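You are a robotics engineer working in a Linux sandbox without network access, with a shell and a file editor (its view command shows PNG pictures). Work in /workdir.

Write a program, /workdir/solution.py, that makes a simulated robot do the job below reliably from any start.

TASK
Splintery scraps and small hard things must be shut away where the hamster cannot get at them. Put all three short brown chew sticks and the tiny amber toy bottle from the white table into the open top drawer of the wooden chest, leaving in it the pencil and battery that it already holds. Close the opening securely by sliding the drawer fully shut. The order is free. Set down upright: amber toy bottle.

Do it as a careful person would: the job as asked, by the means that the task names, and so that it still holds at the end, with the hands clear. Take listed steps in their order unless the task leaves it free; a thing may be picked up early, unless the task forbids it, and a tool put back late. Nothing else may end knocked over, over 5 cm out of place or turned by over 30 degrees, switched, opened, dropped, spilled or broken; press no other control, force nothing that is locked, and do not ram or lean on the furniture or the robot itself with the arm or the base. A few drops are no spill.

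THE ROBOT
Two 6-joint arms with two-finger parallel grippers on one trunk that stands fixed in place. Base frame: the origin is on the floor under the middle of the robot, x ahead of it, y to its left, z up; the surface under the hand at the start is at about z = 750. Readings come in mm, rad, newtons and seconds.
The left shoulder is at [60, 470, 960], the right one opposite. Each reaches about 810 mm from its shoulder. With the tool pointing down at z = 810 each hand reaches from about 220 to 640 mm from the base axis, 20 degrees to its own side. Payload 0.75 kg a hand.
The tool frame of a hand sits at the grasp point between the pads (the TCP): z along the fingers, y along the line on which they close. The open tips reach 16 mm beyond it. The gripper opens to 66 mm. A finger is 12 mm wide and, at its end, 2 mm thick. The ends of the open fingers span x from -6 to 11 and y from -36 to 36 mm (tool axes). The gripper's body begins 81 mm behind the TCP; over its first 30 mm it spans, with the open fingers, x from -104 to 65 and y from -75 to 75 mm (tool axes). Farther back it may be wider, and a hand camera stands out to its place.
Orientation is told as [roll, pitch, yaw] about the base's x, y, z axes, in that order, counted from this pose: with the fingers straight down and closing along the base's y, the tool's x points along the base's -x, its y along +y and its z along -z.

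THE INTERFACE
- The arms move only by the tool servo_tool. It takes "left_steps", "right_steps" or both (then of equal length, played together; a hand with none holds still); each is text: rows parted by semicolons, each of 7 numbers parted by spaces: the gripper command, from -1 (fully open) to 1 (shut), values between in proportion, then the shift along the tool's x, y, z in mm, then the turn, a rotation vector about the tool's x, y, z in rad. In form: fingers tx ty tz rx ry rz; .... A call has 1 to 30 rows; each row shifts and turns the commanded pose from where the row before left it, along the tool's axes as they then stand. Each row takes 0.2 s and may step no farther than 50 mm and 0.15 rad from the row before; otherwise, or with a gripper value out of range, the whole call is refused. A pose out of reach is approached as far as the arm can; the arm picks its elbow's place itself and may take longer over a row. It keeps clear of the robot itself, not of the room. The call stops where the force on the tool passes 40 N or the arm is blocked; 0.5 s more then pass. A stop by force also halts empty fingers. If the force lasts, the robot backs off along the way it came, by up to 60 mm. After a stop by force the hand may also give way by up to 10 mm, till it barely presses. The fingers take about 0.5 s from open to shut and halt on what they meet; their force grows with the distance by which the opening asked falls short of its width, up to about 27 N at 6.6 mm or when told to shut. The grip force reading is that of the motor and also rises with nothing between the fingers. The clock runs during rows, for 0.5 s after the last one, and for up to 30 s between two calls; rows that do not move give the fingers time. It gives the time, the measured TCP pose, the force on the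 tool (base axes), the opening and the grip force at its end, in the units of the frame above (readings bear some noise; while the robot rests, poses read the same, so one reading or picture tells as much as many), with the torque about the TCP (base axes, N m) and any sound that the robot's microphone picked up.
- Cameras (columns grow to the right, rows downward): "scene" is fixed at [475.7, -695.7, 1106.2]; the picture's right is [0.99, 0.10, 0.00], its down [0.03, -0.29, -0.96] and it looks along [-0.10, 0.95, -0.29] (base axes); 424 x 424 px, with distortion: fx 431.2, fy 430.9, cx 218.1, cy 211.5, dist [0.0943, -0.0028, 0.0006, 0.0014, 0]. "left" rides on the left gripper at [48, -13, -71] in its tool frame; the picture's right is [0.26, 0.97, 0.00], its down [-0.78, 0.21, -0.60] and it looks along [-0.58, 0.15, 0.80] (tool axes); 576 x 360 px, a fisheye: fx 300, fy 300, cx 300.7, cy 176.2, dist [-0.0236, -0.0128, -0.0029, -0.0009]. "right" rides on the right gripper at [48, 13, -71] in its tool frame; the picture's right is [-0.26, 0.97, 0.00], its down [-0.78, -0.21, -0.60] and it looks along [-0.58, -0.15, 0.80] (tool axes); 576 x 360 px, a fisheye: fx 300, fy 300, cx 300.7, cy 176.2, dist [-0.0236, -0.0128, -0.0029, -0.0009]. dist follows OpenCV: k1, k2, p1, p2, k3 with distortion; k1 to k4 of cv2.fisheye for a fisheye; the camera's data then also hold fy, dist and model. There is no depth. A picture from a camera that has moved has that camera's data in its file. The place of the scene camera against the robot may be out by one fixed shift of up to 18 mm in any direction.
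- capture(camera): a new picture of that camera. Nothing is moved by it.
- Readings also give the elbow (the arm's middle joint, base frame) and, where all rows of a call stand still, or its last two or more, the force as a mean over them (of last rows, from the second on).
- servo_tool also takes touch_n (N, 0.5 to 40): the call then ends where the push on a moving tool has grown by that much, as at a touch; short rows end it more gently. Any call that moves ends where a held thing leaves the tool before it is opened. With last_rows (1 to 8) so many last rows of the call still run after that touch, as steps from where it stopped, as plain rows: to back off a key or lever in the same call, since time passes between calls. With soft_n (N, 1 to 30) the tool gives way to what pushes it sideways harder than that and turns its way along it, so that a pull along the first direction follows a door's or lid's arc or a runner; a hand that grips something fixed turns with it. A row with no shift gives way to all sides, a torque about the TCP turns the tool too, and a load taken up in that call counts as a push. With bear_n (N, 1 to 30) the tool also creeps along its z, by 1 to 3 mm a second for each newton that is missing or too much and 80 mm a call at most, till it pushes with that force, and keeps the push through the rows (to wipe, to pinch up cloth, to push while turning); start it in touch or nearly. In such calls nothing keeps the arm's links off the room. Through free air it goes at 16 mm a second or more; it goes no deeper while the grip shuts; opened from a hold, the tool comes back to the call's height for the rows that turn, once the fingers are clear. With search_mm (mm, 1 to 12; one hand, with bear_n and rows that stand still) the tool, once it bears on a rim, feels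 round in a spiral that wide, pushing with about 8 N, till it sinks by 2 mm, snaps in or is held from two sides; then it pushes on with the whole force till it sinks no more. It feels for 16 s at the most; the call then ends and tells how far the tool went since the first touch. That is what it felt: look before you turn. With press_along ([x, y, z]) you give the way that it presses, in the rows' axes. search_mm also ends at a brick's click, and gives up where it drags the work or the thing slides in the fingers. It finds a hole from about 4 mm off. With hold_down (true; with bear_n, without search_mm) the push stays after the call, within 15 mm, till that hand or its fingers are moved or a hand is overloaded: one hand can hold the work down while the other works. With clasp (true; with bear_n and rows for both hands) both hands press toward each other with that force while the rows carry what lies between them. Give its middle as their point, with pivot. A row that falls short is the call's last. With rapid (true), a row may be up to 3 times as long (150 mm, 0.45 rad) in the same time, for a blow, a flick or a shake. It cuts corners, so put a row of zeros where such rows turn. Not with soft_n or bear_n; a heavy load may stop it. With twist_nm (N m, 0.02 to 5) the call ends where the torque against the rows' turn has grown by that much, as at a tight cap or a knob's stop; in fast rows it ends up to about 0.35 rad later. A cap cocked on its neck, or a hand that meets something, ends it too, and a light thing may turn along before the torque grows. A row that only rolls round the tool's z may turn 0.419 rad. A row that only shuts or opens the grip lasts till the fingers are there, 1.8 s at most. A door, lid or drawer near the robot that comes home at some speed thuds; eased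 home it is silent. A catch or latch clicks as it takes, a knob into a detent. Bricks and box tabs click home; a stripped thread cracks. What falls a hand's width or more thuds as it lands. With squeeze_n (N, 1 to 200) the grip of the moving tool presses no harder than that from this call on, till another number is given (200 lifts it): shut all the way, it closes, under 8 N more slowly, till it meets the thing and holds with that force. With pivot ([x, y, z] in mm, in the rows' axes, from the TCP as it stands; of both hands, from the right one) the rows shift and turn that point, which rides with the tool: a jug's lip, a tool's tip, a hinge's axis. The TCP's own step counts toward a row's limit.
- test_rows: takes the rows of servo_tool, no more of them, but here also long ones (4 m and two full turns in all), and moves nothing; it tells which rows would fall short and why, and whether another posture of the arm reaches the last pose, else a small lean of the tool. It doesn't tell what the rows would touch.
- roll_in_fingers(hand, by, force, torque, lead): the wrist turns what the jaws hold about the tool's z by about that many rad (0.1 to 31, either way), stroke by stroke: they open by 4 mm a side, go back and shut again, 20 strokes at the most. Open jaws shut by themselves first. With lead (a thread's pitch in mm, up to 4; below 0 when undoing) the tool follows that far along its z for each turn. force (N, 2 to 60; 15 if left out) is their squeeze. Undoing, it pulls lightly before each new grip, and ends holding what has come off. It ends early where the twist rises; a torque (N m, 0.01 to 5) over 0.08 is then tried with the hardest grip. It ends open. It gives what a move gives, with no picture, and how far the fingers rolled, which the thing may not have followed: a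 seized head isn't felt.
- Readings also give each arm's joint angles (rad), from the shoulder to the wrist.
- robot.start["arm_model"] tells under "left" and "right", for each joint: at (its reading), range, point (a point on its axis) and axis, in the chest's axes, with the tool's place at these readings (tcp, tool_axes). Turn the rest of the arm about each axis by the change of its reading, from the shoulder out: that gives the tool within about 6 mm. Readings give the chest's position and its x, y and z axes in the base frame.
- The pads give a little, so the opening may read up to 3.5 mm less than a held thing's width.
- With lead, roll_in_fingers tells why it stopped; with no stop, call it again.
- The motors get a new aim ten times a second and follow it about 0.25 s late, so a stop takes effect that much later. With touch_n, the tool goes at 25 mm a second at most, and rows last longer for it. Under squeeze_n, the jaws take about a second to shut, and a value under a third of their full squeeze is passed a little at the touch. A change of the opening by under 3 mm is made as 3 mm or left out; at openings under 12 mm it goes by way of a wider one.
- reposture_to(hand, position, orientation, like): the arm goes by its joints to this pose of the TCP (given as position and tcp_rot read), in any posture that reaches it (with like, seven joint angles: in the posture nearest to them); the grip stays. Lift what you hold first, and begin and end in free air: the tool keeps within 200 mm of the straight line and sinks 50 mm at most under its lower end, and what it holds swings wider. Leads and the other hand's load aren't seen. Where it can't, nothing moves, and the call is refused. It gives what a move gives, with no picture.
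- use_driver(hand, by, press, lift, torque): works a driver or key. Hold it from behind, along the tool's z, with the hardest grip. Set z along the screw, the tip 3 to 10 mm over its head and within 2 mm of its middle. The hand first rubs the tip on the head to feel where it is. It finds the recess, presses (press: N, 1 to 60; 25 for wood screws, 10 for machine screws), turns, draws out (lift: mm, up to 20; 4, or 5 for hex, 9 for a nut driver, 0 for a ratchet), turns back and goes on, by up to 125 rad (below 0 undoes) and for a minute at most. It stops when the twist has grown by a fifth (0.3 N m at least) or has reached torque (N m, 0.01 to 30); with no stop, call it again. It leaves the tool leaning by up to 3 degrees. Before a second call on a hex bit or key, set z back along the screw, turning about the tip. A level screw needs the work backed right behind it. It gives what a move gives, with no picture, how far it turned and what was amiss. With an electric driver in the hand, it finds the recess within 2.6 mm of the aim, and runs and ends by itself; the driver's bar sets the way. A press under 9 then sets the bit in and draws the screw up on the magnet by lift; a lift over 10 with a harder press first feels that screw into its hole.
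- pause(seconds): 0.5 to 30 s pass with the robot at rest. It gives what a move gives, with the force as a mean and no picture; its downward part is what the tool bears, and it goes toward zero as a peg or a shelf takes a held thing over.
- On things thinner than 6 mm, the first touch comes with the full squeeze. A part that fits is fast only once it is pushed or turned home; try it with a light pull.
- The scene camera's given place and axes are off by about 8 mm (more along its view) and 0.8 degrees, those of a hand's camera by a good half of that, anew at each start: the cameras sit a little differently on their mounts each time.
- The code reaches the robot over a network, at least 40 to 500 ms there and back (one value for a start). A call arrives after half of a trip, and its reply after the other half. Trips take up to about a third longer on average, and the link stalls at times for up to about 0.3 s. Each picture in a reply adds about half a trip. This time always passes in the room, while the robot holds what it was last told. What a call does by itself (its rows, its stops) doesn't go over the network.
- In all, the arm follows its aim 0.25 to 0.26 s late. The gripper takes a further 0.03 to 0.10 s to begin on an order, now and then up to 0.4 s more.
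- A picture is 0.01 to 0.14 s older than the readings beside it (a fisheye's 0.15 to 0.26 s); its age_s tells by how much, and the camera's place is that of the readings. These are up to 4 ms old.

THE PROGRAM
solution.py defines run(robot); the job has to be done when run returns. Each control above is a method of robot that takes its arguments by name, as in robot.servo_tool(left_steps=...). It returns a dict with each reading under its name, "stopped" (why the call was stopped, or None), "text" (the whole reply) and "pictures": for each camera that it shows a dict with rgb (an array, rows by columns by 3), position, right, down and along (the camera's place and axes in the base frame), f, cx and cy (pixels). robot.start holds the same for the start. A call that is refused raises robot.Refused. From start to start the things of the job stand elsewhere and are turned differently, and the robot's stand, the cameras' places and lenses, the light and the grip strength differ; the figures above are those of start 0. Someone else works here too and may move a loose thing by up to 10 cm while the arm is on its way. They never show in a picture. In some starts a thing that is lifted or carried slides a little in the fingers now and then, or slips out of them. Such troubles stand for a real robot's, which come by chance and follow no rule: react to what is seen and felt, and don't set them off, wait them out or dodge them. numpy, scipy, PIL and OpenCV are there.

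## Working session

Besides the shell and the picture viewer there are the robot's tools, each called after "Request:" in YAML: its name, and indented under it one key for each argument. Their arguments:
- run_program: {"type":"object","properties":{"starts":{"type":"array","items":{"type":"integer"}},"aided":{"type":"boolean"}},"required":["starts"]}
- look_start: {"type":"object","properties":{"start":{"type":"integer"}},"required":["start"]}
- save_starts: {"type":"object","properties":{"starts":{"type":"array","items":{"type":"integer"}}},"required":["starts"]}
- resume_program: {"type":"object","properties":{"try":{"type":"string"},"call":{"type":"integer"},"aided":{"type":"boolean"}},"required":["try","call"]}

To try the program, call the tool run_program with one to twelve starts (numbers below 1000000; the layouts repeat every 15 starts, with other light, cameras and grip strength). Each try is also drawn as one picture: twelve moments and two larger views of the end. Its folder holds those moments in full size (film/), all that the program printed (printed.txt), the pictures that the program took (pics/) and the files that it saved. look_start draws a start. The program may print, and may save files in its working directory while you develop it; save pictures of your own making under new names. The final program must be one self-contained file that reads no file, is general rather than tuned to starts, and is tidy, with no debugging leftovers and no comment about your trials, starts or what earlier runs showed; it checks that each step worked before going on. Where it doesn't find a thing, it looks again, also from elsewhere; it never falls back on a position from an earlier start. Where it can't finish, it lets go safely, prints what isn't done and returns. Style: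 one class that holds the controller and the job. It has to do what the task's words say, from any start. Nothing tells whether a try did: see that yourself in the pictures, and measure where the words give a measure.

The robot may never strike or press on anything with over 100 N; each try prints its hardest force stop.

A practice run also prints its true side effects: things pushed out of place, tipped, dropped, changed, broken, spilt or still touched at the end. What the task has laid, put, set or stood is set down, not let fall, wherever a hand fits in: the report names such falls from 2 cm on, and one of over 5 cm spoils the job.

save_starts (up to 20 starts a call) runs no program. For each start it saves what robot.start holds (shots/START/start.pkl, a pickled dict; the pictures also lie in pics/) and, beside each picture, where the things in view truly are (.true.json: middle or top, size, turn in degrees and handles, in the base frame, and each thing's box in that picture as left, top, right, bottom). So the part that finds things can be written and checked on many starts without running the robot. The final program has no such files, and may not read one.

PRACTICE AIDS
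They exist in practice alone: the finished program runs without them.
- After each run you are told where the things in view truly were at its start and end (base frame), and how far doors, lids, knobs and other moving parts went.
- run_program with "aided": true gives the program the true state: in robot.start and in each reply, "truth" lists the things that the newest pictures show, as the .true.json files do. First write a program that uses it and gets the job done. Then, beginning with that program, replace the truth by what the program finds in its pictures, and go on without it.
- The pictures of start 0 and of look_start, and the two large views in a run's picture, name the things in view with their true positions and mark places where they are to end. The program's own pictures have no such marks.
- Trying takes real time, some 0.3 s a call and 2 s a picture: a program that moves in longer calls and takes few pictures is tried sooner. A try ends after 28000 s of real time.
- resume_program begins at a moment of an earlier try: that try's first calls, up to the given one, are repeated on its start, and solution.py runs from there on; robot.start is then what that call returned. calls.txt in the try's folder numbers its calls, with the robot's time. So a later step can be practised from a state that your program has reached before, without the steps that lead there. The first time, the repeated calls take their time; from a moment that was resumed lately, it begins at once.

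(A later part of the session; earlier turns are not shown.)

Request:
run_program:
  starts: [139,140,141,142,143,144,145]

```text
start 139: the program ran to its end; ended at 583 s after 371 calls; force stops 0; side effects: none; picture: runs/025_start139/film.png
truly, at the start (base frame, mm): chew stick middle [362.0, -126.0, 755.0], turned 148.0 degrees; top right craft chest drawer inside top [573.0, 256.0, 790.0], turned -90.0 degrees; chew stick middle [346.0, -29.0, 755.0], turned 163.0 degrees; chew stick middle [451.0, -95.0, 755.0], turned -115.0 degrees; amber toy bottle middle [523.0, -87.0, 766.0], turned 46.0 degrees; top right craft chest drawer middle [519.0, 256.0, 805.0], slid to 340.0 (shut 0.0, open 343.0); feed bowl middle [560.0, -260.0, 767.0], turned -90.0 degrees; teaspoon middle [580.0, -170.0, 757.0], turned 5.0 degrees; bamboo feeding tongs middle [571.0, -340.0, 754.0], turned -90.0 degrees; tongs arm middle [572.0, -329.0, 754.0], turned to -0.0 degrees (shut 0.0, open 8.0); apple piece middle [523.0, -403.0, 767.0], turned 72.0 degrees; kitchen scale tare button middle [674.0, -255.0, 769.0], slid to -0.0 (shut 0.0, open 2.0); pumpkin seed middle [521.0, -438.0, 763.0], turned -54.0 degrees; apple piece middle [558.0, -462.0, 767.0], turned -84.0 degrees; pencil middle [544.0, 259.0, 794.0], turned -73.0 degrees; carrot cube middle [527.0, -482.0, 767.0], turned 73.0 degrees
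truly, at the end (base frame, mm): chew stick middle [949.0, 293.0, 796.0], turned 165.0 degrees; chew stick middle [806.0, 295.0, 796.0], turned -46.0 degrees; chew stick middle [865.0, 179.0, 796.0], turned 90.0 degrees; amber toy bottle middle [827.0, 216.0, 807.0], turned 164.0 degrees; top right craft chest drawer middle [859.0, 256.0, 805.0], slid to 0.0 (shut 0.0, open 343.0); carrot cube middle [527.0, -482.0, 767.0], turned 73.0 degrees; apple piece middle [523.0, -403.0, 767.0], turned 72.0 degrees; food pellet middle [525.0, -530.0, 768.0], turned -87.0 degrees; apple piece middle [558.0, -462.0, 767.0], turned -84.0 degrees; food pellet middle [566.0, -507.0, 768.0], turned -34.0 degrees; broccoli floret middle [558.0, -539.0, 768.0], turned -59.0 degrees; wooden board middle [565.0, -470.0, 756.0], turned -88.0 degrees; bamboo feeding tongs middle [571.0, -340.0, 754.0], turned -90.0 degrees; carrot mini sushi middle [535.0, -654.0, 765.0], turned -56.0 degrees; food pellet middle [604.0, -476.0, 768.0], turned 71.0 degrees; carrot cube middle [606.0, -436.0, 768.0], turned -55.0 degrees
truly, parts that move: top right craft chest drawer slides from 0 (shut) to 343 (open) mm: 340 at the start, 0 to 340.8 on the way, 0 at the end; tongs arm turns from 0 (shut) to 8 (open) degrees: -0 at the start, -0 to -0 on the way, -0 at the end; kitchen scale tare button slides from 0 (shut) to 2 (open) mm: -0 at the start, -0 to -0 on the way, -0 at the end; second right craft chest drawer slides from 0 (shut) to 343 (open) mm: 0 at the start, 0 to 0 on the way, 0 at the end; third right craft chest drawer slides from 0 (shut) to 343 (open) mm: 0 at the start, 0 to 0 on the way, 0 at the end; desk lamp switch slides from 0 (shut) to 2 (open) mm: -0 at the start, -0 to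 -0 on the way, -0 at the end; top left craft chest drawer slides from 0 (shut) to 343 (open) mm: 0 at the start, 0 to 0 on the way, 0 at the end
Done: everything is in the drawer, and it is shut.

start 140: the program ran to its end; ended at 413 s after 311 calls; force stops 0; side effects: none; picture: runs/025_start140/film.png
truly, at the start (base frame, mm): chew stick middle [266.0, -300.0, 755.0], turned 78.0 degrees; top right craft chest drawer inside top [473.0, 56.0, 790.0], turned -90.0 degrees; chew stick middle [377.0, -275.0, 755.0], turned -121.0 degrees; chew stick middle [595.0, -282.0, 755.0], turned 175.0 degrees; amber toy bottle middle [336.0, -389.0, 766.0], turned 80.0 degrees; top right craft chest drawer middle [419.0, 56.0, 805.0], slid to 340.0 (shut 0.0, open 343.0); pencil middle [444.0, 59.0, 794.0], turned -73.0 degrees; feed bowl middle [460.0, -460.0, 767.0], turned -90.0 degrees; teaspoon middle [480.0, -370.0, 757.0], turned 5.0 degrees; aa battery middle [545.0, 44.0, 797.0], turned -70.0 degrees; bamboo feeding tongs middle [471.0, -540.0, 754.0], turned -90.0 degrees; tongs arm middle [472.0, -529.0, 754.0], turned to -0.0 degrees (shut 0.0, open 8.0); kitchen scale tare button middle [574.0, -455.0, 769.0], slid to -0.0 (shut 0.0, open 2.0); apple piece middle [423.0, -603.0, 767.0], turned 72.0 degrees; pumpkin seed middle [473.0, -610.0, 763.0], turned -7.0 degrees; pumpkin seed middle [421.0, -638.0, 763.0], turned -54.0 degrees
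truly, at the end (base frame, mm): chew stick middle [710.0, 18.0, 796.0], turned 59.0 degrees; chew stick middle [754.0, 19.0, 796.0], turned -91.0 degrees; chew stick middle [712.0, 118.0, 796.0], turned -76.0 degrees; amber toy bottle middle [731.0, -43.0, 807.0], turned 153.0 degrees; top right craft chest drawer middle [759.0, 56.0, 805.0], slid to 0.0 (shut 0.0, open 343.0); feed bowl middle [460.0, -460.0, 767.0], turned -90.0 degrees; apple piece middle [423.0, -603.0, 767.0], turned 72.0 degrees; bamboo feeding tongs middle [471.0, -540.0, 754.0], turned -90.0 degrees; tongs arm middle [472.0, -529.0, 754.0], turned to -0.0 degrees (shut 0.0, open 8.0); carrot cube middle [427.0, -682.0, 767.0], turned 73.0 degrees; teaspoon middle [480.0, -370.0, 757.0], turned 5.0 degrees; carrot cube middle [506.0, -636.0, 768.0], turned -55.0 degrees; wooden board middle [465.0, -670.0, 756.0], turned -88.0 degrees; kitchen scale tare button middle [574.0, -455.0, 769.0], slid to -0.0 (shut 0.0, open 2.0); food pellet middle [425.0, -730.0, 768.0], turned -87.0 degrees; blue mini plate middle [592.0, -598.0, 756.0], turned -57.0 degrees
truly, parts that move: top right craft chest drawer slides from 0 (shut) to 343 (open) mm: 340 at the start, -0 to 340 on the way, 0 at the end; tongs arm turns from 0 (shut) to 8 (open) degrees: -0 at the start, -0 to -0 on the way, -0 at the end; kitchen scale tare button slides from 0 (shut) to 2 (open) mm: -0 at the start, -0 to -0 on the way, -0 at the end; second right craft chest drawer slides from 0 (shut) to 343 (open) mm: 0 at the start, 0 to 0 on the way, 0 at the end; third right craft chest drawer slides from 0 (shut) to 343 (open) mm: 0 at the start, 0 to 0 on the way, 0 at the end; top left craft chest drawer slides from 0 (shut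) to 343 (open) mm: 0 at the start, 0 to 0 on the way, 0 at the end; second left craft chest drawer slides from 0 (shut) to 343 (open) mm: 0 at the start, 0 to 0 on the way, 0 at the end
Done: everything is in the drawer, and it is shut.

start 141: the program ran to its end; ended at 600 s after 468 calls; force stops 1, the hardest at 68 N; side effects: none; picture: runs/025_start141/film.png
truly, at the start (base frame, mm): chew stick middle [281.0, -181.0, 755.0], turned 177.0 degrees; top right craft chest drawer inside top [573.0, 206.0, 790.0], turned -90.0 degrees; chew stick middle [456.0, -157.0, 755.0], turned 161.0 degrees; chew stick middle [550.0, -113.0, 755.0], turned -68.0 degrees; amber toy bottle middle [476.0, -227.0, 766.0], turned 1.0 degrees; top right craft chest drawer middle [519.0, 206.0, 805.0], slid to 340.0 (shut 0.0, open 343.0); pencil middle [544.0, 209.0, 794.0], turned -73.0 degrees
truly, at the end (base frame, mm): chew stick middle [819.0, 193.0, 796.0], turned -120.0 degrees; chew stick middle [801.0, 252.0, 796.0], turned -135.0 degrees; chew stick middle [947.0, 251.0, 796.0], turned -16.0 degrees; amber toy bottle middle [837.0, 136.0, 807.0], turned 67.0 degrees; top right craft chest drawer middle [859.0, 206.0, 805.0], slid to 0.0 (shut 0.0, open 343.0); apple piece middle [523.0, -453.0, 767.0], turned 72.0 degrees; carrot cube middle [527.0, -532.0, 767.0], turned 73.0 degrees; food pellet middle [525.0, -580.0, 768.0], turned -87.0 degrees; apple piece middle [558.0, -512.0, 767.0], turned -84.0 degrees; bamboo feeding tongs middle [571.0, -390.0, 754.0], turned -90.0 degrees; food pellet middle [566.0, -557.0, 768.0], turned -34.0 degrees; wooden board middle [565.0, -520.0, 756.0], turned -88.0 degrees; broccoli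 floret middle [558.0, -589.0, 768.0], turned -59.0 degrees; tongs arm middle [572.0, -379.0, 754.0], turned to -0.0 degrees (shut 0.0, open 8.0); carrot cube middle [606.0, -486.0, 768.0], turned -55.0 degrees; feed bowl middle [560.0, -310.0, 767.0], turned -90.0 degrees
truly, parts that move: top right craft chest drawer slides from 0 (shut) to 343 (open) mm: 340 at the start, -0 to 340.1 on the way, 0 at the end; tongs arm turns from 0 (shut) to 8 (open) degrees: -0 at the start, -0 to -0 on the way, -0 at the end; kitchen scale tare button slides from 0 (shut) to 2 (open) mm: -0 at the start, -0 to -0 on the way, -0 at the end; second right craft chest drawer slides from 0 (shut) to 343 (open) mm: 0 at the start, 0 to 0 on the way, 0 at the end; third right craft chest drawer slides from 0 (shut) to 343 (open) mm: 0 at the start, 0 to 0 on the way, 0 at the end; desk lamp switch slides from 0 (shut) to 2 (open) mm: -0 at the start, -0 to -0 on the way, -0 at the end; top left craft chest drawer slides from 0 (shut) to 343 (open) mm: 0 at the start, 0 to 0 on the way, 0 at the end; second left craft chest drawer slides from 0 (shut) to 343 (open) mm: 0 at the start, 0 to 0 on the way, 0 at the end
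Done: everything is in the drawer, and it is shut.

start 142: the program ran to its end; ended at 606 s after 405 calls; force stops 0; side effects: none; picture: runs/025_start142/film.png
truly, at the start (base frame, mm): chew stick middle [444.0, -116.0, 755.0], turned -168.0 degrees; top right craft chest drawer inside top [573.0, 256.0, 790.0], turned -90.0 degrees; chew stick middle [600.0, -68.0, 755.0], turned -44.0 degrees; chew stick middle [492.0, -70.0, 755.0], turned -170.0 degrees; amber toy bottle middle [321.0, -55.0, 766.0], turned 84.0 degrees; top right craft chest drawer middle [519.0, 256.0, 805.0], slid to 340.0 (shut 0.0, open 343.0); carrot cube middle [534.0, -753.0, 765.0], turned -93.0 degrees; mini sushi roll middle [532.0, -718.0, 765.0], turned -69.0 degrees; egg mini sushi middle [532.0, -686.0, 765.0], turned -105.0 degrees; mini sushi roll middle [562.0, -731.0, 765.0], turned -114.0 degrees; carrot cube middle [562.0, -760.0, 765.0], turned -109.0 degrees; carrot mini sushi middle [535.0, -654.0, 765.0], turned -56.0 degrees; egg mini sushi middle [563.0, -699.0, 765.0], turned -96.0 degrees; food tray middle [562.0, -708.0, 761.0], turned -90.0 degrees; carrot mini sushi middle [560.0, -666.0, 765.0], turned -101.0 degrees; broccoli floret middle [587.0, -755.0, 766.0], turned -98.0 degrees
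truly, at the end (base frame, mm): chew stick middle [920.0, 333.0, 796.0], turned -75.0 degrees; chew stick middle [942.0, 232.0, 796.0], turned 105.0 degrees; chew stick middle [819.0, 213.0, 796.0], turned 180.0 degrees; amber toy bottle middle [823.0, 293.0, 807.0], turned 143.0 degrees; top right craft chest drawer middle [859.0, 256.0, 805.0], slid to 0.0 (shut 0.0, open 343.0); carrot cube middle [527.0, -482.0, 767.0], turned 73.0 degrees; apple piece middle [523.0, -403.0, 767.0], turned 72.0 degrees; food pellet middle [525.0, -530.0, 768.0], turned -87.0 degrees; apple piece middle [558.0, -462.0, 767.0], turned -84.0 degrees; food pellet middle [566.0, -507.0, 768.0], turned -34.0 degrees; broccoli floret middle [558.0, -539.0, 768.0], turned -59.0 degrees; wooden board middle [565.0, -470.0, 756.0], turned -88.0 degrees; bamboo feeding tongs middle [571.0, -340.0, 754.0], turned -90.0 degrees; carrot mini sushi middle [535.0, -654.0, 765.0], turned -56.0 degrees; food pellet middle [604.0, -477.0, 768.0], turned 71.0 degrees; carrot cube middle [606.0, -436.0, 768.0], turned -55.0 degrees
truly, parts that move: top right craft chest drawer slides from 0 (shut) to 343 (open) mm: 340 at the start, -0 to 340 on the way, 0 at the end; tongs arm turns from 0 (shut) to 8 (open) degrees: -0 at the start, -0 to -0 on the way, -0 at the end; kitchen scale tare button slides from 0 (shut) to 2 (open) mm: -0 at the start, -0 to -0 on the way, -0 at the end; second right craft chest drawer slides from 0 (shut) to 343 (open) mm: 0 at the start, 0 to 0 on the way, 0 at the end; third right craft chest drawer slides from 0 (shut) to 343 (open) mm: 0 at the start, 0 to 0 on the way, 0 at the end; top left craft chest drawer slides from 0 (shut) to 343 (open) mm: 0 at the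 start, 0 to 0 on the way, 0 at the end; second left craft chest drawer slides from 0 (shut) to 343 (open) mm: 0 at the start, 0 to 0 on the way, 0 at the end
Done: everything is in the drawer, and it is shut.

start 143: the program ran to its end; ended at 466 s after 356 calls; force stops 0; side effects: none; picture: runs/025_start143/film.png
truly, at the start (base frame, mm): chew stick middle [446.0, -236.0, 755.0], turned -91.0 degrees; top right craft chest drawer inside top [523.0, 106.0, 790.0], turned -90.0 degrees; chew stick middle [342.0, -301.0, 755.0], turned -58.0 degrees; chew stick middle [621.0, -196.0, 755.0], turned -44.0 degrees; amber toy bottle middle [439.0, -309.0, 766.0], turned 80.0 degrees; top right craft chest drawer middle [469.0, 106.0, 805.0], slid to 340.0 (shut 0.0, open 343.0); pencil middle [494.0, 109.0, 794.0], turned -73.0 degrees; aa battery middle [595.0, 94.0, 797.0], turned -70.0 degrees; feed bowl middle [510.0, -410.0, 767.0], turned -90.0 degrees; teaspoon middle [530.0, -320.0, 757.0], turned 5.0 degrees; bamboo feeding tongs middle [521.0, -490.0, 754.0], turned -90.0 degrees; tongs arm middle [522.0, -479.0, 754.0], turned to -0.0 degrees (shut 0.0, open 8.0); kitchen scale tare button middle [624.0, -405.0, 769.0], slid to -0.0 (shut 0.0, open 2.0); apple piece middle [473.0, -553.0, 767.0], turned 72.0 degrees; pumpkin seed middle [523.0, -560.0, 763.0], turned -7.0 degrees; pumpkin seed middle [557.0, -542.0, 763.0], turned -6.0 degrees
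truly, at the end (base frame, mm): chew stick middle [799.0, 68.0, 796.0], turned -104.0 degrees; chew stick middle [760.0, 183.0, 796.0], turned 136.0 degrees; chew stick middle [757.0, 60.0, 796.0], turned 60.0 degrees; amber toy bottle middle [756.0, 6.0, 807.0], turned 120.0 degrees; top right craft chest drawer middle [809.0, 106.0, 805.0], slid to 0.0 (shut 0.0, open 343.0); apple piece middle [473.0, -553.0, 767.0], turned 72.0 degrees; pumpkin seed middle [471.0, -588.0, 763.0], turned -54.0 degrees; bamboo feeding tongs middle [521.0, -490.0, 754.0], turned -90.0 degrees; feed bowl middle [510.0, -410.0, 767.0], turned -90.0 degrees; tongs arm middle [522.0, -479.0, 754.0], turned to -0.0 degrees (shut 0.0, open 8.0); carrot cube middle [477.0, -632.0, 767.0], turned 73.0 degrees; apple piece middle [508.0, -612.0, 767.0], turned -84.0 degrees; food pellet middle [475.0, -680.0, 768.0], turned -87.0 degrees; wooden board middle [515.0, -620.0, 756.0], turned -88.0 degrees; carrot cube middle [556.0, -586.0, 768.0], turned -55.0 degrees; food pellet middle [516.0, -657.0, 768.0], turned -34.0 degrees
truly, parts that move: top right craft chest drawer slides from 0 (shut) to 343 (open) mm: 340 at the start, -0 to 340 on the way, 0 at the end; tongs arm turns from 0 (shut) to 8 (open) degrees: -0 at the start, -0 to -0 on the way, -0 at the end; kitchen scale tare button slides from 0 (shut) to 2 (open) mm: -0 at the start, -0 to -0 on the way, -0 at the end; second right craft chest drawer slides from 0 (shut) to 343 (open) mm: 0 at the start, 0 to 0 on the way, 0 at the end; third right craft chest drawer slides from 0 (shut) to 343 (open) mm: 0 at the start, 0 to 0 on the way, 0 at the end; top left craft chest drawer slides from 0 (shut) to 343 (open) mm: 0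 at the start, 0 to 0 on the way, 0 at the end; second left craft chest drawer slides from 0 (shut) to 343 (open) mm: 0 at the start, 0 to 0 on the way, 0 at the end
Done: everything is in the drawer, and it is shut.

start 144: the program ran to its end; ended at 451 s after 304 calls; force stops 1, the hardest at 40 N; side effects: none; picture: runs/025_start144/film.png
truly, at the start (base frame, mm): chew stick middle [306.0, 131.0, 755.0], turned 8.0 degrees; top right craft chest drawer inside top [623.0, 506.0, 790.0], turned -90.0 degrees; chew stick middle [479.0, 114.0, 755.0], turned 3.0 degrees; chew stick middle [536.0, 162.0, 755.0], turned -21.0 degrees; amber toy bottle middle [442.0, 35.0, 766.0], turned -116.0 degrees; top right craft chest drawer middle [569.0, 506.0, 805.0], slid to 340.0 (shut 0.0, open 343.0); pencil middle [594.0, 509.0, 794.0], turned -73.0 degrees; apple piece middle [573.0, -153.0, 767.0], turned 72.0 degrees; feed bowl middle [610.0, -10.0, 767.0], turned -90.0 degrees; bamboo feeding tongs middle [621.0, -90.0, 754.0], turned -90.0 degrees; aa battery middle [695.0, 494.0, 797.0], turned -70.0 degrees; pumpkin seed middle [570.0, -188.0, 763.0], turned -54.0 degrees; tongs arm middle [622.0, -79.0, 754.0], turned to -0.0 degrees (shut 0.0, open 8.0); carrot cube middle [577.0, -232.0, 767.0], turned 73.0 degrees; teaspoon middle [630.0, 80.0, 757.0], turned 5.0 degrees; apple piece middle [608.0, -212.0, 767.0], turned -84.0 degrees
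truly, at the end (base frame, mm): chew stick middle [870.0, 584.0, 796.0], turned -59.0 degrees; chew stick middle [873.0, 524.0, 796.0], turned -44.0 degrees; chew stick middle [971.0, 579.0, 796.0], turned 60.0 degrees; amber toy bottle middle [877.0, 442.0, 807.0], turned -70.0 degrees; top right craft chest drawer middle [909.0, 506.0, 805.0], slid to 0.0 (shut 0.0, open 343.0); mini sushi roll middle [582.0, -468.0, 765.0], turned -69.0 degrees; egg mini sushi middle [582.0, -436.0, 765.0], turned -105.0 degrees; carrot cube middle [584.0, -503.0, 765.0], turned -93.0 degrees; carrot mini sushi middle [585.0, -404.0, 765.0], turned -56.0 degrees; mini sushi roll middle [612.0, -481.0, 765.0], turned -114.0 degrees; egg mini sushi middle [613.0, -449.0, 765.0], turned -96.0 degrees; carrot mini sushi middle [610.0, -417.0, 765.0], turned -101.0 degrees; carrot cube middle [612.0, -510.0, 765.0], turned -109.0 degrees; food tray middle [612.0, -458.0, 761.0], turned -90.0 degrees; cucumber slice middle [637.0, -470.0, 762.0], turned -111.0 degrees; broccoli floret middle [642.0, -440.0, 766.0], turned -89.0 degrees
truly, parts that move: top right craft chest drawer slides from 0 (shut) to 343 (open) mm: 340 at the start, -0 to 340 on the way, 0 at the end; tongs arm turns from 0 (shut) to 8 (open) degrees: -0 at the start, -0 to -0 on the way, -0 at the end; second right craft chest drawer slides from 0 (shut) to 343 (open) mm: 0 at the start, 0 to 0 on the way, 0 at the end; kitchen scale tare button slides from 0 (shut) to 2 (open) mm: -0 at the start, -0 to -0 on the way, -0 at the end; third right craft chest drawer slides from 0 (shut) to 343 (open) mm: 0 at the start, 0 to 0 on the way, 0 at the end; top left craft chest drawer slides from 0 (shut) to 343 (open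) mm: 0 at the start, 0 to 0 on the way, 0 at the end; second left craft chest drawer slides from 0 (shut) to 343 (open) mm: 0 at the start, 0 to 0 on the way, 0 at the end; desk lamp switch slides from 0 (shut) to 2 (open) mm: -0 at the start, -0 to -0 on the way, -0 at the end
Done: everything is in the drawer, and it is shut.

start 145: the program ran to its end; ended at 503 s after 374 calls; force stops 0; side effects: none; picture: runs/025_start145/film.png
truly, at the start (base frame, mm): chew stick middle [318.0, -167.0, 755.0], turned -85.0 degrees; top right craft chest drawer inside top [573.0, 256.0, 790.0], turned -90.0 degrees; chew stick middle [499.0, -37.0, 755.0], turned 47.0 degrees; chew stick middle [507.0, -117.0, 755.0], turned 162.0 degrees; amber toy bottle middle [276.0, -73.0, 766.0], turned -67.0 degrees; top right craft chest drawer middle [519.0, 256.0, 805.0], slid to 340.0 (shut 0.0, open 343.0); pencil middle [544.0, 259.0, 794.0], turned -73.0 degrees; aa battery middle [645.0, 244.0, 797.0], turned -70.0 degrees; feed bowl middle [560.0, -260.0, 767.0], turned -90.0 degrees; teaspoon middle [580.0, -170.0, 757.0], turned 5.0 degrees; bamboo feeding tongs middle [571.0, -340.0, 754.0], turned -90.0 degrees; tongs arm middle [572.0, -329.0, 754.0], turned to -0.0 degrees (shut 0.0, open 8.0); kitchen scale tare button middle [674.0, -255.0, 769.0], slid to -0.0 (shut 0.0, open 2.0)
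truly, at the end (base frame, mm): chew stick middle [808.0, 295.0, 796.0], turned 135.0 degrees; chew stick middle [867.0, 181.0, 796.0], turned 90.0 degrees; amber toy bottle middle [827.0, 214.0, 807.0], turned -81.0 degrees; top right craft chest drawer middle [859.0, 256.0, 805.0], slid to -0.0 (shut 0.0, open 343.0); carrot cube middle [527.0, -482.0, 767.0], turned 73.0 degrees; food pellet middle [525.0, -530.0, 768.0], turned -87.0 degrees; apple piece middle [523.0, -403.0, 767.0], turned 72.0 degrees; apple piece middle [558.0, -462.0, 767.0], turned -84.0 degrees; food pellet middle [566.0, -507.0, 768.0], turned -34.0 degrees; broccoli floret middle [558.0, -539.0, 768.0], turned -59.0 degrees; wooden board middle [565.0, -470.0, 756.0], turned -88.0 degrees; bamboo feeding tongs middle [571.0, -340.0, 754.0], turned -90.0 degrees; carrot mini sushi middle [535.0, -654.0, 765.0], turned -56.0 degrees; food pellet middle [604.0, -476.0, 768.0], turned 71.0 degrees; carrot cube middle [606.0, -436.0, 768.0], turned -55.0 degrees; egg mini sushi middle [533.0, -686.0, 765.0], turned -105.0 degrees
truly, parts that move: top right craft chest drawer slides from 0 (shut) to 343 (open) mm: 340 at the start, -0 to 340 on the way, -0 at the end; tongs arm turns from 0 (shut) to 8 (open) degrees: -0 at the start, -0 to -0 on the way, -0 at the end; kitchen scale tare button slides from 0 (shut) to 2 (open) mm: -0 at the start, -0 to -0 on the way, -0 at the end; second right craft chest drawer slides from 0 (shut) to 343 (open) mm: 0 at the start, 0 to 0 on the way, 0 at the end; third right craft chest drawer slides from 0 (shut) to 343 (open) mm: 0 at the start, 0 to 0 on the way, 0 at the end; desk lamp switch slides from 0 (shut) to 2 (open) mm: -0 at the start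, -0 to -0 on the way, -0 at the end; top left craft chest drawer slides from 0 (shut) to 343 (open) mm: 0 at the start, 0 to 0 on the way, 0 at the end; second left craft chest drawer slides from 0 (shut) to 343 (open) mm: 0 at the start, 0 to 0 on the way, 0 at the end
Done: everything is in the drawer, and it is shut.
```

```bash
cd /workdir && cat tools/last.py; python3 tools/last.py 025_start145; for k in 141 144 145; do echo == $k; ls runs/025_start$k; cat runs/025_start$k/printed.txt; done; grep -n -i "stop" runs/025_start141/calls.txt | head -40
```

```text
import sys,glob,cv2,numpy as np
rows=[np.hstack([cv2.imread(f) for f in sorted(glob.glob(f'/workdir/runs/{r}/pics/*.png'))[-2:]]) for r in sys.argv[1:]]
cv2.imwrite('/workdir/view/m.png',np.vstack(rows))
== 141
calls.txt
film
film.png
pics
printed.txt
solution.py
Done: everything is in the drawer, and it is shut.
== 144
calls.txt
film
film.png
pics
printed.txt
solution.py
Done: everything is in the drawer, and it is shut.
== 145
calls.txt
film
film.png
pics
printed.txt
solution.py
Done: everything is in the drawer, and it is shut.
```

View /workdir/view/m.png

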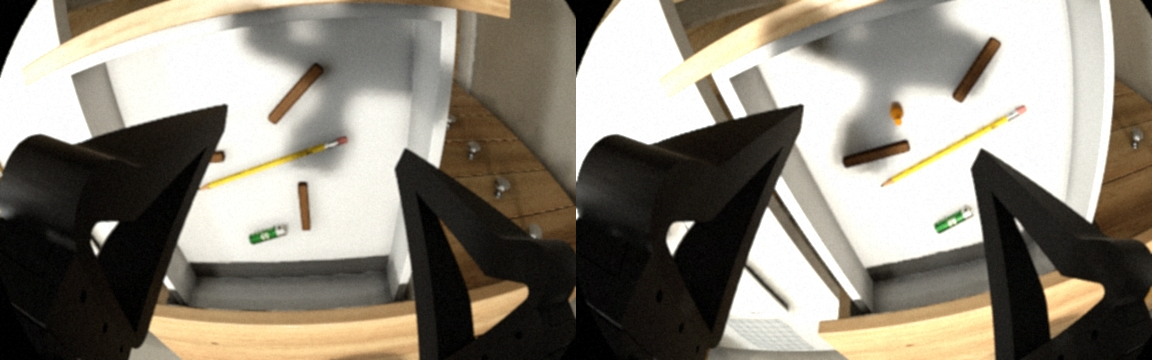

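```bash
cd /workdir && head -20 runs/025_start141/calls.txt | cut -c1-250; wc -l runs/025_start141/calls.txt
```

```text
1 3.3 s servo_tool
2 4.7 s servo_tool
3 5.8 s servo_tool
4 5.9 s capture
5 7.2 s servo_tool
6 8.3 s servo_tool
7 8.4 s capture
8 9.5 s servo_tool
9 10.6 s servo_tool
10 10.7 s capture
11 15.0 s servo_tool
12 16.2 s servo_tool
13 16.2 s capture
14 17.8 s servo_tool
15 18.9 s servo_tool
16 19.0 s capture
17 20.3 s servo_tool
18 21.4 s servo_tool
19 21.5 s capture
20 29.3 s servo_tool
468 runs/025_start141/calls.txt
```

```bash
cd /workdir && sed -n 1,420p solution.py
```

```text
"""Puts the chew sticks and the toy bottle into the open drawer and slides it shut.

Lengths are in mm and angles in rad, in the base frame unless told otherwise.
A frame is a pair (position, axes); the axes are the columns of a matrix.
"""
import itertools
from contextlib import suppress
from types import SimpleNamespace

import cv2
import numpy as np
from scipy.linalg import block_diag
from scipy.spatial.transform import Rotation

HANDS = ("left", "right")
WANTED = {"bottle": 1, "stick": 3}

# The room. The drawer's own frame lies at the middle of its front face, x pointing inward.
LEVELS = {"table": 750.0, "drawer": 790.0}
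PANEL_TOP, RIM_TOP, KNOB_TOP, CHEST_TOP, STAND_TOP = 874.0, 848.0, 832.0, 898.0, 895.0
STAND_FRONT = 168.0
PANEL_THICKNESS, PANEL_HALF_WIDTH, KNOB = 18.0, 192.0, 30.0
INSIDE_FRONT, INSIDE_HALF_WIDTH, WALL = 31.0, 150.0, 12.0
CHEST_OVERHANG, CHEST_HALF_WIDTH = 13.0, 206.0
TABLE_FRONT, TABLE_SIDE = -145.0, -256.0
# Where to look for things, in the drawer's frame.
SEARCH = {"table": [(60, -390), (-60, -350), (200, -380), (40, -520), (-80, -500), (200, -560)],
          "drawer": [(125, 55), (125, -55), (220, 0)]}

# The map on which pictures are laid out.
CELL = 2.0
GRID = np.stack(np.meshgrid(np.arange(60, 900, CELL), np.arange(-700, 760, CELL), indexing="ij"), -1)

# The arms.
UP = np.array([0.0, 0, 1])
DOWN = np.diag([-1.0, 1.0, -1.0])
FLANGE = np.array([[0.0, 0, 1], [0, 1, 0], [-1, 0, 0]])
TIP = 16.0
WIDE = 66.0
TIP_CORNERS = np.array([[8.7, -33.2, TIP], [8.7, 33.2, TIP]])
GRASP_POINT = np.array([3.0, 0, TIP - 7])
HAND_BLOCKS = [((-30, -76, -111), (30, 76, -81)), ((38, -25, -90), (66, 25, -62)),
               ((-105, -26, -140), (-40, 26, -85)), ((-38, -38, -240), (38, 38, -130))]
JOINT_LIMITS = np.array([[-2.6, 0.185, 0.4, -1.3, 0.25, -2.6], [2.6, 2.0, 2.45, 1.3, 2.05, 2.6]])
FRICTION_LAG = np.array([2.5, 14, 7, 3, 6, 6]) / 1000
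SQUEEZE = 16.0
FEELING_STEP = 2.5
FIRM_TOUCH, FIRM_PUSH = 15.0, 22.0
# What is unknown of an arm: its six joint offsets, its camera's shift and its camera's turn.
ARM_SPREAD = np.r_[np.radians([1.5, 1, 1, 3, 2, 1.5]), [4] * 3, np.radians([0.6] * 3)]
ARM_DRIFT = np.r_[[0.001] * 6, [0] * 6]

# The hand's attitudes that a plan chooses from; the pitches are in degrees.
PITCHES = np.arange(-40, 46, 5)
YAWS = np.radians(np.arange(0, 360, 15))
# A fallen bottle is stood up by pitching the hand, one way or the other as its neck points ahead or back.
RAISING_PITCHES = [(-35, 45), (45, -40)]
# Gaps round the hand (sideways, below) and what it costs a plan to have something within each.
GAPS, GAP_COSTS = [(3, 3), (10, 8), (20, 14)], np.array([40.0, 3, 1])
RELAY_COST = 3.0


class Setback(Exception):
    """A step did not go as it should."""


def among(thing, things):
    return any(other is thing for other in things)


def rotation(vector):
    vector = np.asarray(vector, float)
    return Rotation.from_rotvec(vector.reshape(-1, 3)).as_matrix().reshape(vector.shape + (3,))


def about(axis, angle):
    return rotation(np.multiply.outer(angle, np.eye(3)[axis]))


def transposed(axes):
    return np.swapaxes(axes, -1, -2)


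def placed(points, pose, height=0.0):
    """Points of a body that stands at pose (x, y, yaw) on the given height."""
    return np.asarray(points) @ about(2, pose[2]).T + [pose[0], pose[1], height]


def relative(points, pose):
    """Points on the map, told in the frame of a pose (x, y, yaw)."""
    return (np.asarray(points)[..., :2] - pose[:2]) @ about(2, pose[2])[:2, :2]


def prism(rings, sides):
    """Corners of a body of revolution about z, from pairs of radius and height."""
    turn = (np.arange(sides) + 0.5) * 2 * np.pi / sides
    return np.vstack([np.c_[r * np.cos(turn), r * np.sin(turn), np.full(sides, z)] for r, z in rings])


def laid(points, radius):
    """An upright body laid along x, resting on its side."""
    return (points - [0, 0, np.ptp(points[:, 2]) / 2]) @ about(1, np.pi / 2).T + [0, 0, radius]


def rounded_box(half, radius):
    """Corners of a box with rounded edges that rests on z = 0."""
    ways = np.array(list(itertools.product((0, 1), repeat=3))[1:])
    corner = np.subtract(half, radius) + radius * ways / np.linalg.norm(ways, axis=1, keepdims=True)
    return np.vstack([corner * signs for signs in itertools.product((-1, 1), repeat=3)]) + [0, 0, half[2]]


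# A shape has corners, key points by which it is followed, limits for its hue, the least warmth and
# glow (hue plus warmth) of its colour, and the least share of its outline that has plain ground next to it.
BOTTLE = prism([(5.2, 0), (5.8, 2), (5.8, 17), (2.7, 33)], 16)
SHAPES = {
    "stick": SimpleNamespace(kind="stick", corners=rounded_box([35, 5.5, 5.5], 3.2), hue=(0.39, 0.545), warmth=0.23,
                             glow=0.6, keys=np.array([[-35, 0, 5.5], [35, 0, 5.5]]), apart=0.55),
    "bottle": SimpleNamespace(kind="bottle", corners=BOTTLE, hue=(0.4, 0.68), warmth=0.45,
                              glow=0.96, keys=np.array([[0, 0, 12.0]]), apart=0.45),
    "fallen bottle": SimpleNamespace(kind="bottle", corners=laid(BOTTLE, 5.8), hue=(0.4, 0.68), warmth=0.5,
                                     glow=0.98, keys=np.array([[-16.5, 0, 5.8], [16.5, 0, 5.8]]), apart=0.68),
}


def block(low, high):
    """Points all over the surface of a box."""
    ticks = [np.linspace(a, b, int((b - a) / 32) + 2) for a, b in zip(low, high)]
    points = np.array(list(itertools.product(*ticks)))
    return points[((points == low) | (points == high)).any(1)]


FINGER = np.array([[x, y, TIP - s] for s in (0, 10, 22, 38, 58, 75)
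                   for x in (max(1 - 0.45 * s, -30), 9 + 0.25 * s) for y in (0, min(2 + 0.55 * s, 33))])
HAND = np.vstack([FINGER, FINGER * [1, -1, 1]] + [block(*corners) for corners in HAND_BLOCKS])
HAND_SPREAD = np.outer(np.repeat([0.5, -0.5, 0], [len(FINGER), len(FINGER), len(HAND) - 2 * len(FINGER)]), [0, 1, 0])


def hand_points(position, axes, opening):
    return position[..., None, :] + (HAND + np.multiply.outer(opening, HAND_SPREAD)) @ transposed(axes)


def attitude(yaw, pitch, roll=0.0):
    """Tool axes whose fingers close across the yaw's direction and are pitched toward it."""
    return about(2, yaw) @ about(0, roll) @ about(1, -pitch) @ DOWN


def resting(spot, level, axes, opening):
    """Where the TCP is when the fingertips rest on a level with the grasp point over a spot."""
    rise = axes[..., 2, :]
    lowest = np.minimum(rise[..., 0], 9 * rise[..., 0]) - np.abs(rise[..., 1]) * (opening / 2 + 1) + rise[..., 2] * TIP
    position = spot @ np.eye(2, 3) - axes @ GRASP_POINT
    position[..., 2] = LEVELS[level] - lowest
    return position


def disc(radius):
    return cv2.getStructuringElement(cv2.MORPH_ELLIPSE, (2 * round(radius / CELL) + 1,) * 2)


def project(lens, points):
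    """Pixels of points that are given in a fisheye camera's frame."""
    radius = np.hypot(points[..., 0], points[..., 1]) + 1e-9
    angle = np.minimum(np.arctan2(radius, points[..., 2]), 1.4)
    scale = angle * np.polyval(np.r_[lens["dist"][::-1], 1], angle ** 2) / radius
    return points[..., :2] * scale[..., None] * [lens["f"], lens["fy"]] + [lens["cx"], lens["cy"]]


def pixels_of(view, points):
    return project(view.lens, (points - view.position) @ view.axes)


def sampled(image, pixels):
    """The image's values at a table of pixels; zero outside it."""
    return cv2.remap(np.asarray(image, np.float32), pixels.astype(np.float32), None, cv2.INTER_LINEAR)


def cell_of(point):
    index = np.rint((np.asarray(point)[..., :2] - GRID[0, 0]) / CELL).astype(int)
    return tuple(np.moveaxis(np.clip(index, 0, np.subtract(GRID.shape[:2], 1)), -1, 0))


def mean_along(layer, lines, yaw):
    """For each cell, the layer's mean along lines (x0, y0, x1, y1) that are turned by yaw about it."""
    ends = np.reshape(lines, (-1, 2)) @ about(2, yaw)[:2, :2].T / CELL
    half = int(np.abs(ends).max()) + 2
    kernel = np.zeros((2 * half + 1,) * 2, np.float32)
    for start, end in ends.reshape(-1, 2, 2):
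        index = np.rint(np.linspace(start, end, int(2 * np.linalg.norm(end - start)) + 1)).astype(int) + half
        np.add.at(kernel, tuple(index.T), 1)
    return cv2.filter2D(layer, -1, kernel / kernel.sum(), borderType=cv2.BORDER_CONSTANT)


def outline_of(corners):
    return [np.r_[a, b] for a, b in zip(corners, np.roll(corners, 1, axis=0))]


def slopes(function, values, free):
    """A function's value and its derivatives by the free ones of its arguments."""
    value = function(values)
    jacobian = np.zeros((len(value), len(values)))
    for index in free:
        nudged = values.copy()
        nudged[index] += 1e-4
        jacobian[:, index] = (function(nudged) - value) / 1e-4
    return value, jacobian


def updated(estimate, misfit, free, noise):
    """One iterated Kalman update of (values, covariance), and how surprising the measurement was."""
    prior, covariance = estimate
    values = prior
    for _ in range(3):
        error, jacobian = slopes(misfit, values, free)
        innovation = jacobian @ (values - prior) - error
        weight = np.linalg.inv(jacobian @ covariance @ jacobian.T + noise ** 2 * np.eye(len(error)))
        gain = covariance @ jacobian.T @ weight
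        values = prior + gain @ innovation
    covariance = covariance - gain @ jacobian @ covariance
    return (values, (covariance + covariance.T) / 2), innovation @ weight @ innovation


class Job:
    """The controller of both arms and the job that they do."""

    def __init__(self, robot):
        self.robot = robot
        self.readings = robot.start
        self.arms = {hand: self.describe_arm(hand) for hand in HANDS}
        self.estimate = (np.zeros(24), np.diag(np.tile(ARM_SPREAD, 2) ** 2))
        for hand in HANDS:
            self.view_of(hand, robot.start["pictures"][hand])
        self.things = []
        self.drawer = None
        self.aim, self.bad_aims = None, []
        self.spare_moves = 2
        self.clear = {level: np.zeros(GRID.shape[:2], bool) for level in LEVELS}

    # Kinematics. Joints: heading, rise, elbow bend, forearm roll, wrist pitch, tool roll.

    def describe_arm(self, hand):
        start = self.robot.start
        model = start["arm_model"][hand]
        points = np.array([model["point"][1], model["point"][3], model["point"][5], model["tcp"]])
        position, axes = self.read_frame(hand)
        picture = start["pictures"][hand]
        return SimpleNamespace(
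            shoulder=points[0] + start["chest position"],
            links=np.linalg.norm(np.diff(points, axis=0), axis=1),
            mount=((picture["position"] - position) @ axes, axes.T @ self.picture_axes(picture)),
            errors=np.arange(12) + 12 * HANDS.index(hand),
            command=(position, axes), ways=np.zeros(6), opening=WIDE, darks=[], tips_seen=False)

    @staticmethod
    def picture_axes(picture):
        return np.array([picture["right"], picture["down"], picture["along"]]).T

    def read_frame(self, hand):
        turn = Rotation.from_euler("xyz", self.readings[hand + "_tcp_rot"]).as_matrix()
        return np.array(self.readings[hand + "_position"]), turn @ DOWN

    def joints_for(self, hand, position, axes):
        """The joint angles for a pose; one that is out of reach is drawn in toward the shoulder."""
        arm = self.arms[hand]
        upper, fore, tool = arm.links
        x, y, z = np.moveaxis(position - tool * axes[..., 2] - arm.shoulder, -1, 0)
        bend = np.arccos(np.clip((x * x + y * y + z * z - upper ** 2 - fore ** 2) / (2 * upper * fore), -1, 0.96))
        heading = np.arctan2(y, x)
        rise = np.arctan2(z, np.hypot(x, y)) + np.arctan2(fore * np.sin(bend), upper + fore * np.cos(bend))
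        wrist = transposed(about(2, heading) @ about(1, bend - rise)) @ axes @ FLANGE.T
        return np.stack([heading, rise, bend, np.arctan2(wrist[..., 1, 0], -wrist[..., 2, 0]),
                         np.arccos(np.clip(wrist[..., 0, 0], -1, 1)),
                         np.arctan2(wrist[..., 0, 1], wrist[..., 0, 2])], -1)

    def frame_at(self, hand, joints):
        arm = self.arms[hand]
        upper = about(2, joints[..., 0]) @ about(1, -joints[..., 1])
        fore = upper @ about(1, joints[..., 2])
        axes = fore @ about(0, joints[..., 3]) @ about(1, joints[..., 4]) @ about(0, joints[..., 5]) @ FLANGE
        return arm.shoulder + np.stack([upper[..., 0], fore[..., 0], axes[..., 2]], -1) @ arm.links, axes

    def mount(self, hand, values):
        """The camera's frame in the tool frame."""
        arm = self.arms[hand]
        errors = values[arm.errors]
        return arm.mount[0] + errors[6:9], rotation(errors[9:]) @ arm.mount[1]

    def camera(self, view, values):
        """Where the camera of a view truly was, if the arms' errors are these values."""
        position, axes = self.frame_at(view.hand, view.joints + values[self.arms[view.hand].errors[:6]])
        shift, turn = self.mount(view.hand, values)
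        return position + axes @ shift, axes @ turn

    # Seeing.

    def view_of(self, hand, picture):
        """A hand camera's picture, white-balanced and sorted into what each pixel shows."""
        arm = self.arms[hand]
        axes = self.picture_axes(picture) @ np.linalg.inv(arm.mount[1])
        view = SimpleNamespace(hand=hand, lens=picture,
                               joints=self.joints_for(hand, picture["position"] - axes @ arm.mount[0], axes))
        image = cv2.GaussianBlur(picture["rgb"].astype(np.float32), (0, 0), 0.7)
        low, high = image.min(2), image.max(2)
        bright = np.percentile(low, 95)
        white = (low > 0.55 * bright) & (high < 250) & (low > 0.6 * high)
        if white.sum() > 500:
            cast = np.median(image[white], axis=0)
            image *= cast.mean() / cast
        red, green, view.blue = image.transpose(2, 0, 1)
        low, high = image.min(2), image.max(2)
        hue = (green - view.blue) / np.maximum(red - view.blue, 1)
        view.warmth = (red - view.blue) / (red + view.blue + 20)
        view.brown = (view.warmth > 0.2) & (hue > 0.3) & (hue < 0.72)
        view.plain = (high - low < 0.13 * (high + low + 20)) & (low > 0.17 * bright)
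        view.hue, view.light = hue, high / bright
        view.dark = (view.light < 0.18) | ((view.light < 0.4) & (view.warmth < 0.24))
        # The fingers are what is dark in picture after picture.
        arm.darks = arm.darks[-7:] + [view.dark]
        view.fingers = cv2.morphologyEx((np.mean(arm.darks, 0) > 0.7).astype(np.uint8), cv2.MORPH_OPEN, np.ones((3, 3)))
        view.open = cv2.dilate(view.fingers, np.ones((5, 5))) == 0
        return view

    def see_fingertips(self, view):
        """Finds how the camera sits on the hand from the corners of the open fingertips, once."""
        arm = self.arms[view.hand]

        def expected(values):
            shift, turn = self.mount(view.hand, values)
            return project(view.lens, (TIP_CORNERS - shift) @ turn)

        count, parts, stats, _ = cv2.connectedComponentsWithStats(view.fingers)
        pixels = np.argwhere((parts > 0) & (stats[:, cv2.CC_STAT_AREA] > 5000)[parts])[:, ::-1]
        corners = []
        for inward, guess in zip((0.6, -0.6), expected(self.estimate[0])):
            near = pixels[np.linalg.norm(pixels - guess, axis=1) < 70]
            if not len(near):
                return
            u, v = near[np.argmax(near @ [inward, -1])]
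            if np.linalg.norm([u, v] - guess) > 60 or (view.light[v - 10:v + 11, u - 10:u + 11] > 0.45).mean() < 0.6:
                return
            corners.append([u, v])
        estimate, surprise = updated(self.estimate, lambda trial: (expected(trial) - corners).ravel(), arm.errors, 1.5)
        if surprise < 30:
            self.estimate, arm.tips_seen = estimate, True

    def laid_out(self, view, height, *images, slant=1.6):
        """Images as they lie on the map at a height; the first result tells where the view reaches."""
        points = np.dstack([GRID, np.full(GRID.shape[:2], height)])
        pixels = pixels_of(view, points)
        seen = sampled(view.open, pixels) > 0.99
        seen &= np.linalg.norm(GRID - view.position[:2], axis=2) < slant * (view.position[2] - height)
        return [seen] + [sampled(image, pixels) for image in images]

    def outline(self, view, corners):
        """Weights that mix a convex body's corners into points along its outline, and the outward normals."""
        pixels = pixels_of(view, corners)
        rays = corners - view.position
        flat = rays / (rays @ rays.mean(0))[:, None] @ np.linalg.svd(rays.mean(0)[None])[2][1:].T
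        ring = cv2.convexHull((1e5 * flat).astype(np.float32), returnPoints=False)[:, 0]
        ring = np.r_[ring, ring[0]]
        way = np.r_[0, np.cumsum(np.linalg.norm(np.diff(pixels[ring], axis=0), axis=1))]
        step, part = np.divmod(np.interp((np.arange(56) + 0.5) / 56 * way[-1], way, np.arange(len(ring))), 1)
        first, second = (np.eye(len(corners))[ring[step.astype(int) + k]] for k in (0, 1))
        mix = first + part[:, None] * (second - first)
        on_edge = pixels_of(view, mix @ corners)
        normals = (pixels_of(view, (mix + 0.01 * (second - first)) @ corners) - on_edge) @ [[0, 1], [-1, 0]]
        normals *= np.sign(np.sum(normals * (on_edge - on_edge.mean(0)), axis=1))[:, None]
        return mix, normals / (np.linalg.norm(normals, axis=1, keepdims=True) + 1e-12)

    def edges(self, view, pixels, normals, reach):
        """How far along the normals the picture turns from brown to plain, and where it does so at all."""
        steps = np.arange(-np.ceil(reach) - 3, np.ceil(reach) + 3.1, 0.5)
        line = pixels[:, None] + steps[:, None] * normals[:, None]
        blue, warmth, light, free = (sampled(image, line) for image in (view.blue, view.warmth, view.light, view.open))
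        rise = (blue[:, 8:-4] - blue[:, 4:-8]) / (blue[:, 8:-4] + blue[:, 4:-8] + 120)
        inside = np.maximum(warmth, 0.5 - 1.5 * light)
        score = rise * np.clip((inside[:, 2:-10] - warmth[:, 12:] - 0.05) / 0.15, 0, 1) * (free[:, 12:] > 0.99)
        best = score.argmax(1)
        near = score ** 2 * (np.abs(np.arange(score.shape[1]) - best[:, None]) <= 2) + 1e-12
        return near @ steps[6:-6] / near.sum(1), score.max(1) > 0.04

    def fit_shape(self, view, shape, level, guess):
        """Fits a shape's outline to the picture, beginning at guess (x, y, yaw)."""
        model = SHAPES[shape]
        corners, keys = model.corners, model.keys
        ray = placed(keys.mean(0), guess, LEVELS[level]) - view.position
        scale = view.lens["f"] / np.linalg.norm(ray)

        def body(points, values):
            return placed(points, values, LEVELS[level]) + values[3] * ray

        values = np.r_[guess, 0, 0]
        spread = np.diag([20, 20, 0.5, 0.12, 0.7]) ** 2
        for reach in (7, 5, 3, 2, 2):
            mix, normals = self.outline(view, body(corners, values))
            pixels = pixels_of(view, body(mix @ corners, values))
            offsets, found = self.edges(view, pixels, normals, max(reach * scale, 2.5))
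            tolerance = max(1.0, 0.8 * scale)
            trust = found / np.hypot(1, (offsets - values[4]) / (tolerance * max(reach - 1, 1)))

            def misfit(trial):
                moved = pixels_of(view, body(mix @ corners, trial)) - pixels
                return trust * (np.sum(moved * normals, axis=1) + trial[4] - offsets)

            good = found & (np.abs(offsets - values[4]) < tolerance)
            values = updated((np.r_[values[:3], 0, 0], spread), misfit, range(5), 0.8)[0][0]
        along = (mix @ corners)[:, 0]
        ends = min(found[along < along.min() + 3].mean(), found[along > along.max() - 3].mean())
        inner = pixels_of(view, body(0.5 * (corners + keys.mean(0)), values))[None]
        hue, warmth = (np.median(sampled(image, inner)) for image in (view.hue, view.warmth))
        centre = body(keys.mean(0), values) - view.position
        apart = sampled(view.plain, (pixels + 5 * max(scale, 1) * normals)[None]).mean()
        sound = (good.mean() > 0.65 and ends > 0.55 and abs(values[3]) < 0.27 and abs(values[4]) < 2
                 and model.hue[0] < hue < model.hue[1] and warmth > model.warmth and hue + warmth > model.glow
                 and apart > model.apart)
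        error = np.where(found, np.minimum(np.abs(offsets - values[4]) / tolerance, 1.5), 1.5)
        return SimpleNamespace(
            shape=shape, kind=model.kind, level=level, sound=sound, sighted=0, setbacks=0,
            pose=np.r_[(view.position + centre * ray[2] / centre[2])[:2], values[2]],
            pixels=pixels_of(view, body(keys, values)), noise=0.5 + 0.3 * scale,
            flaw=error.mean() + 4 * values[3] ** 2)
```

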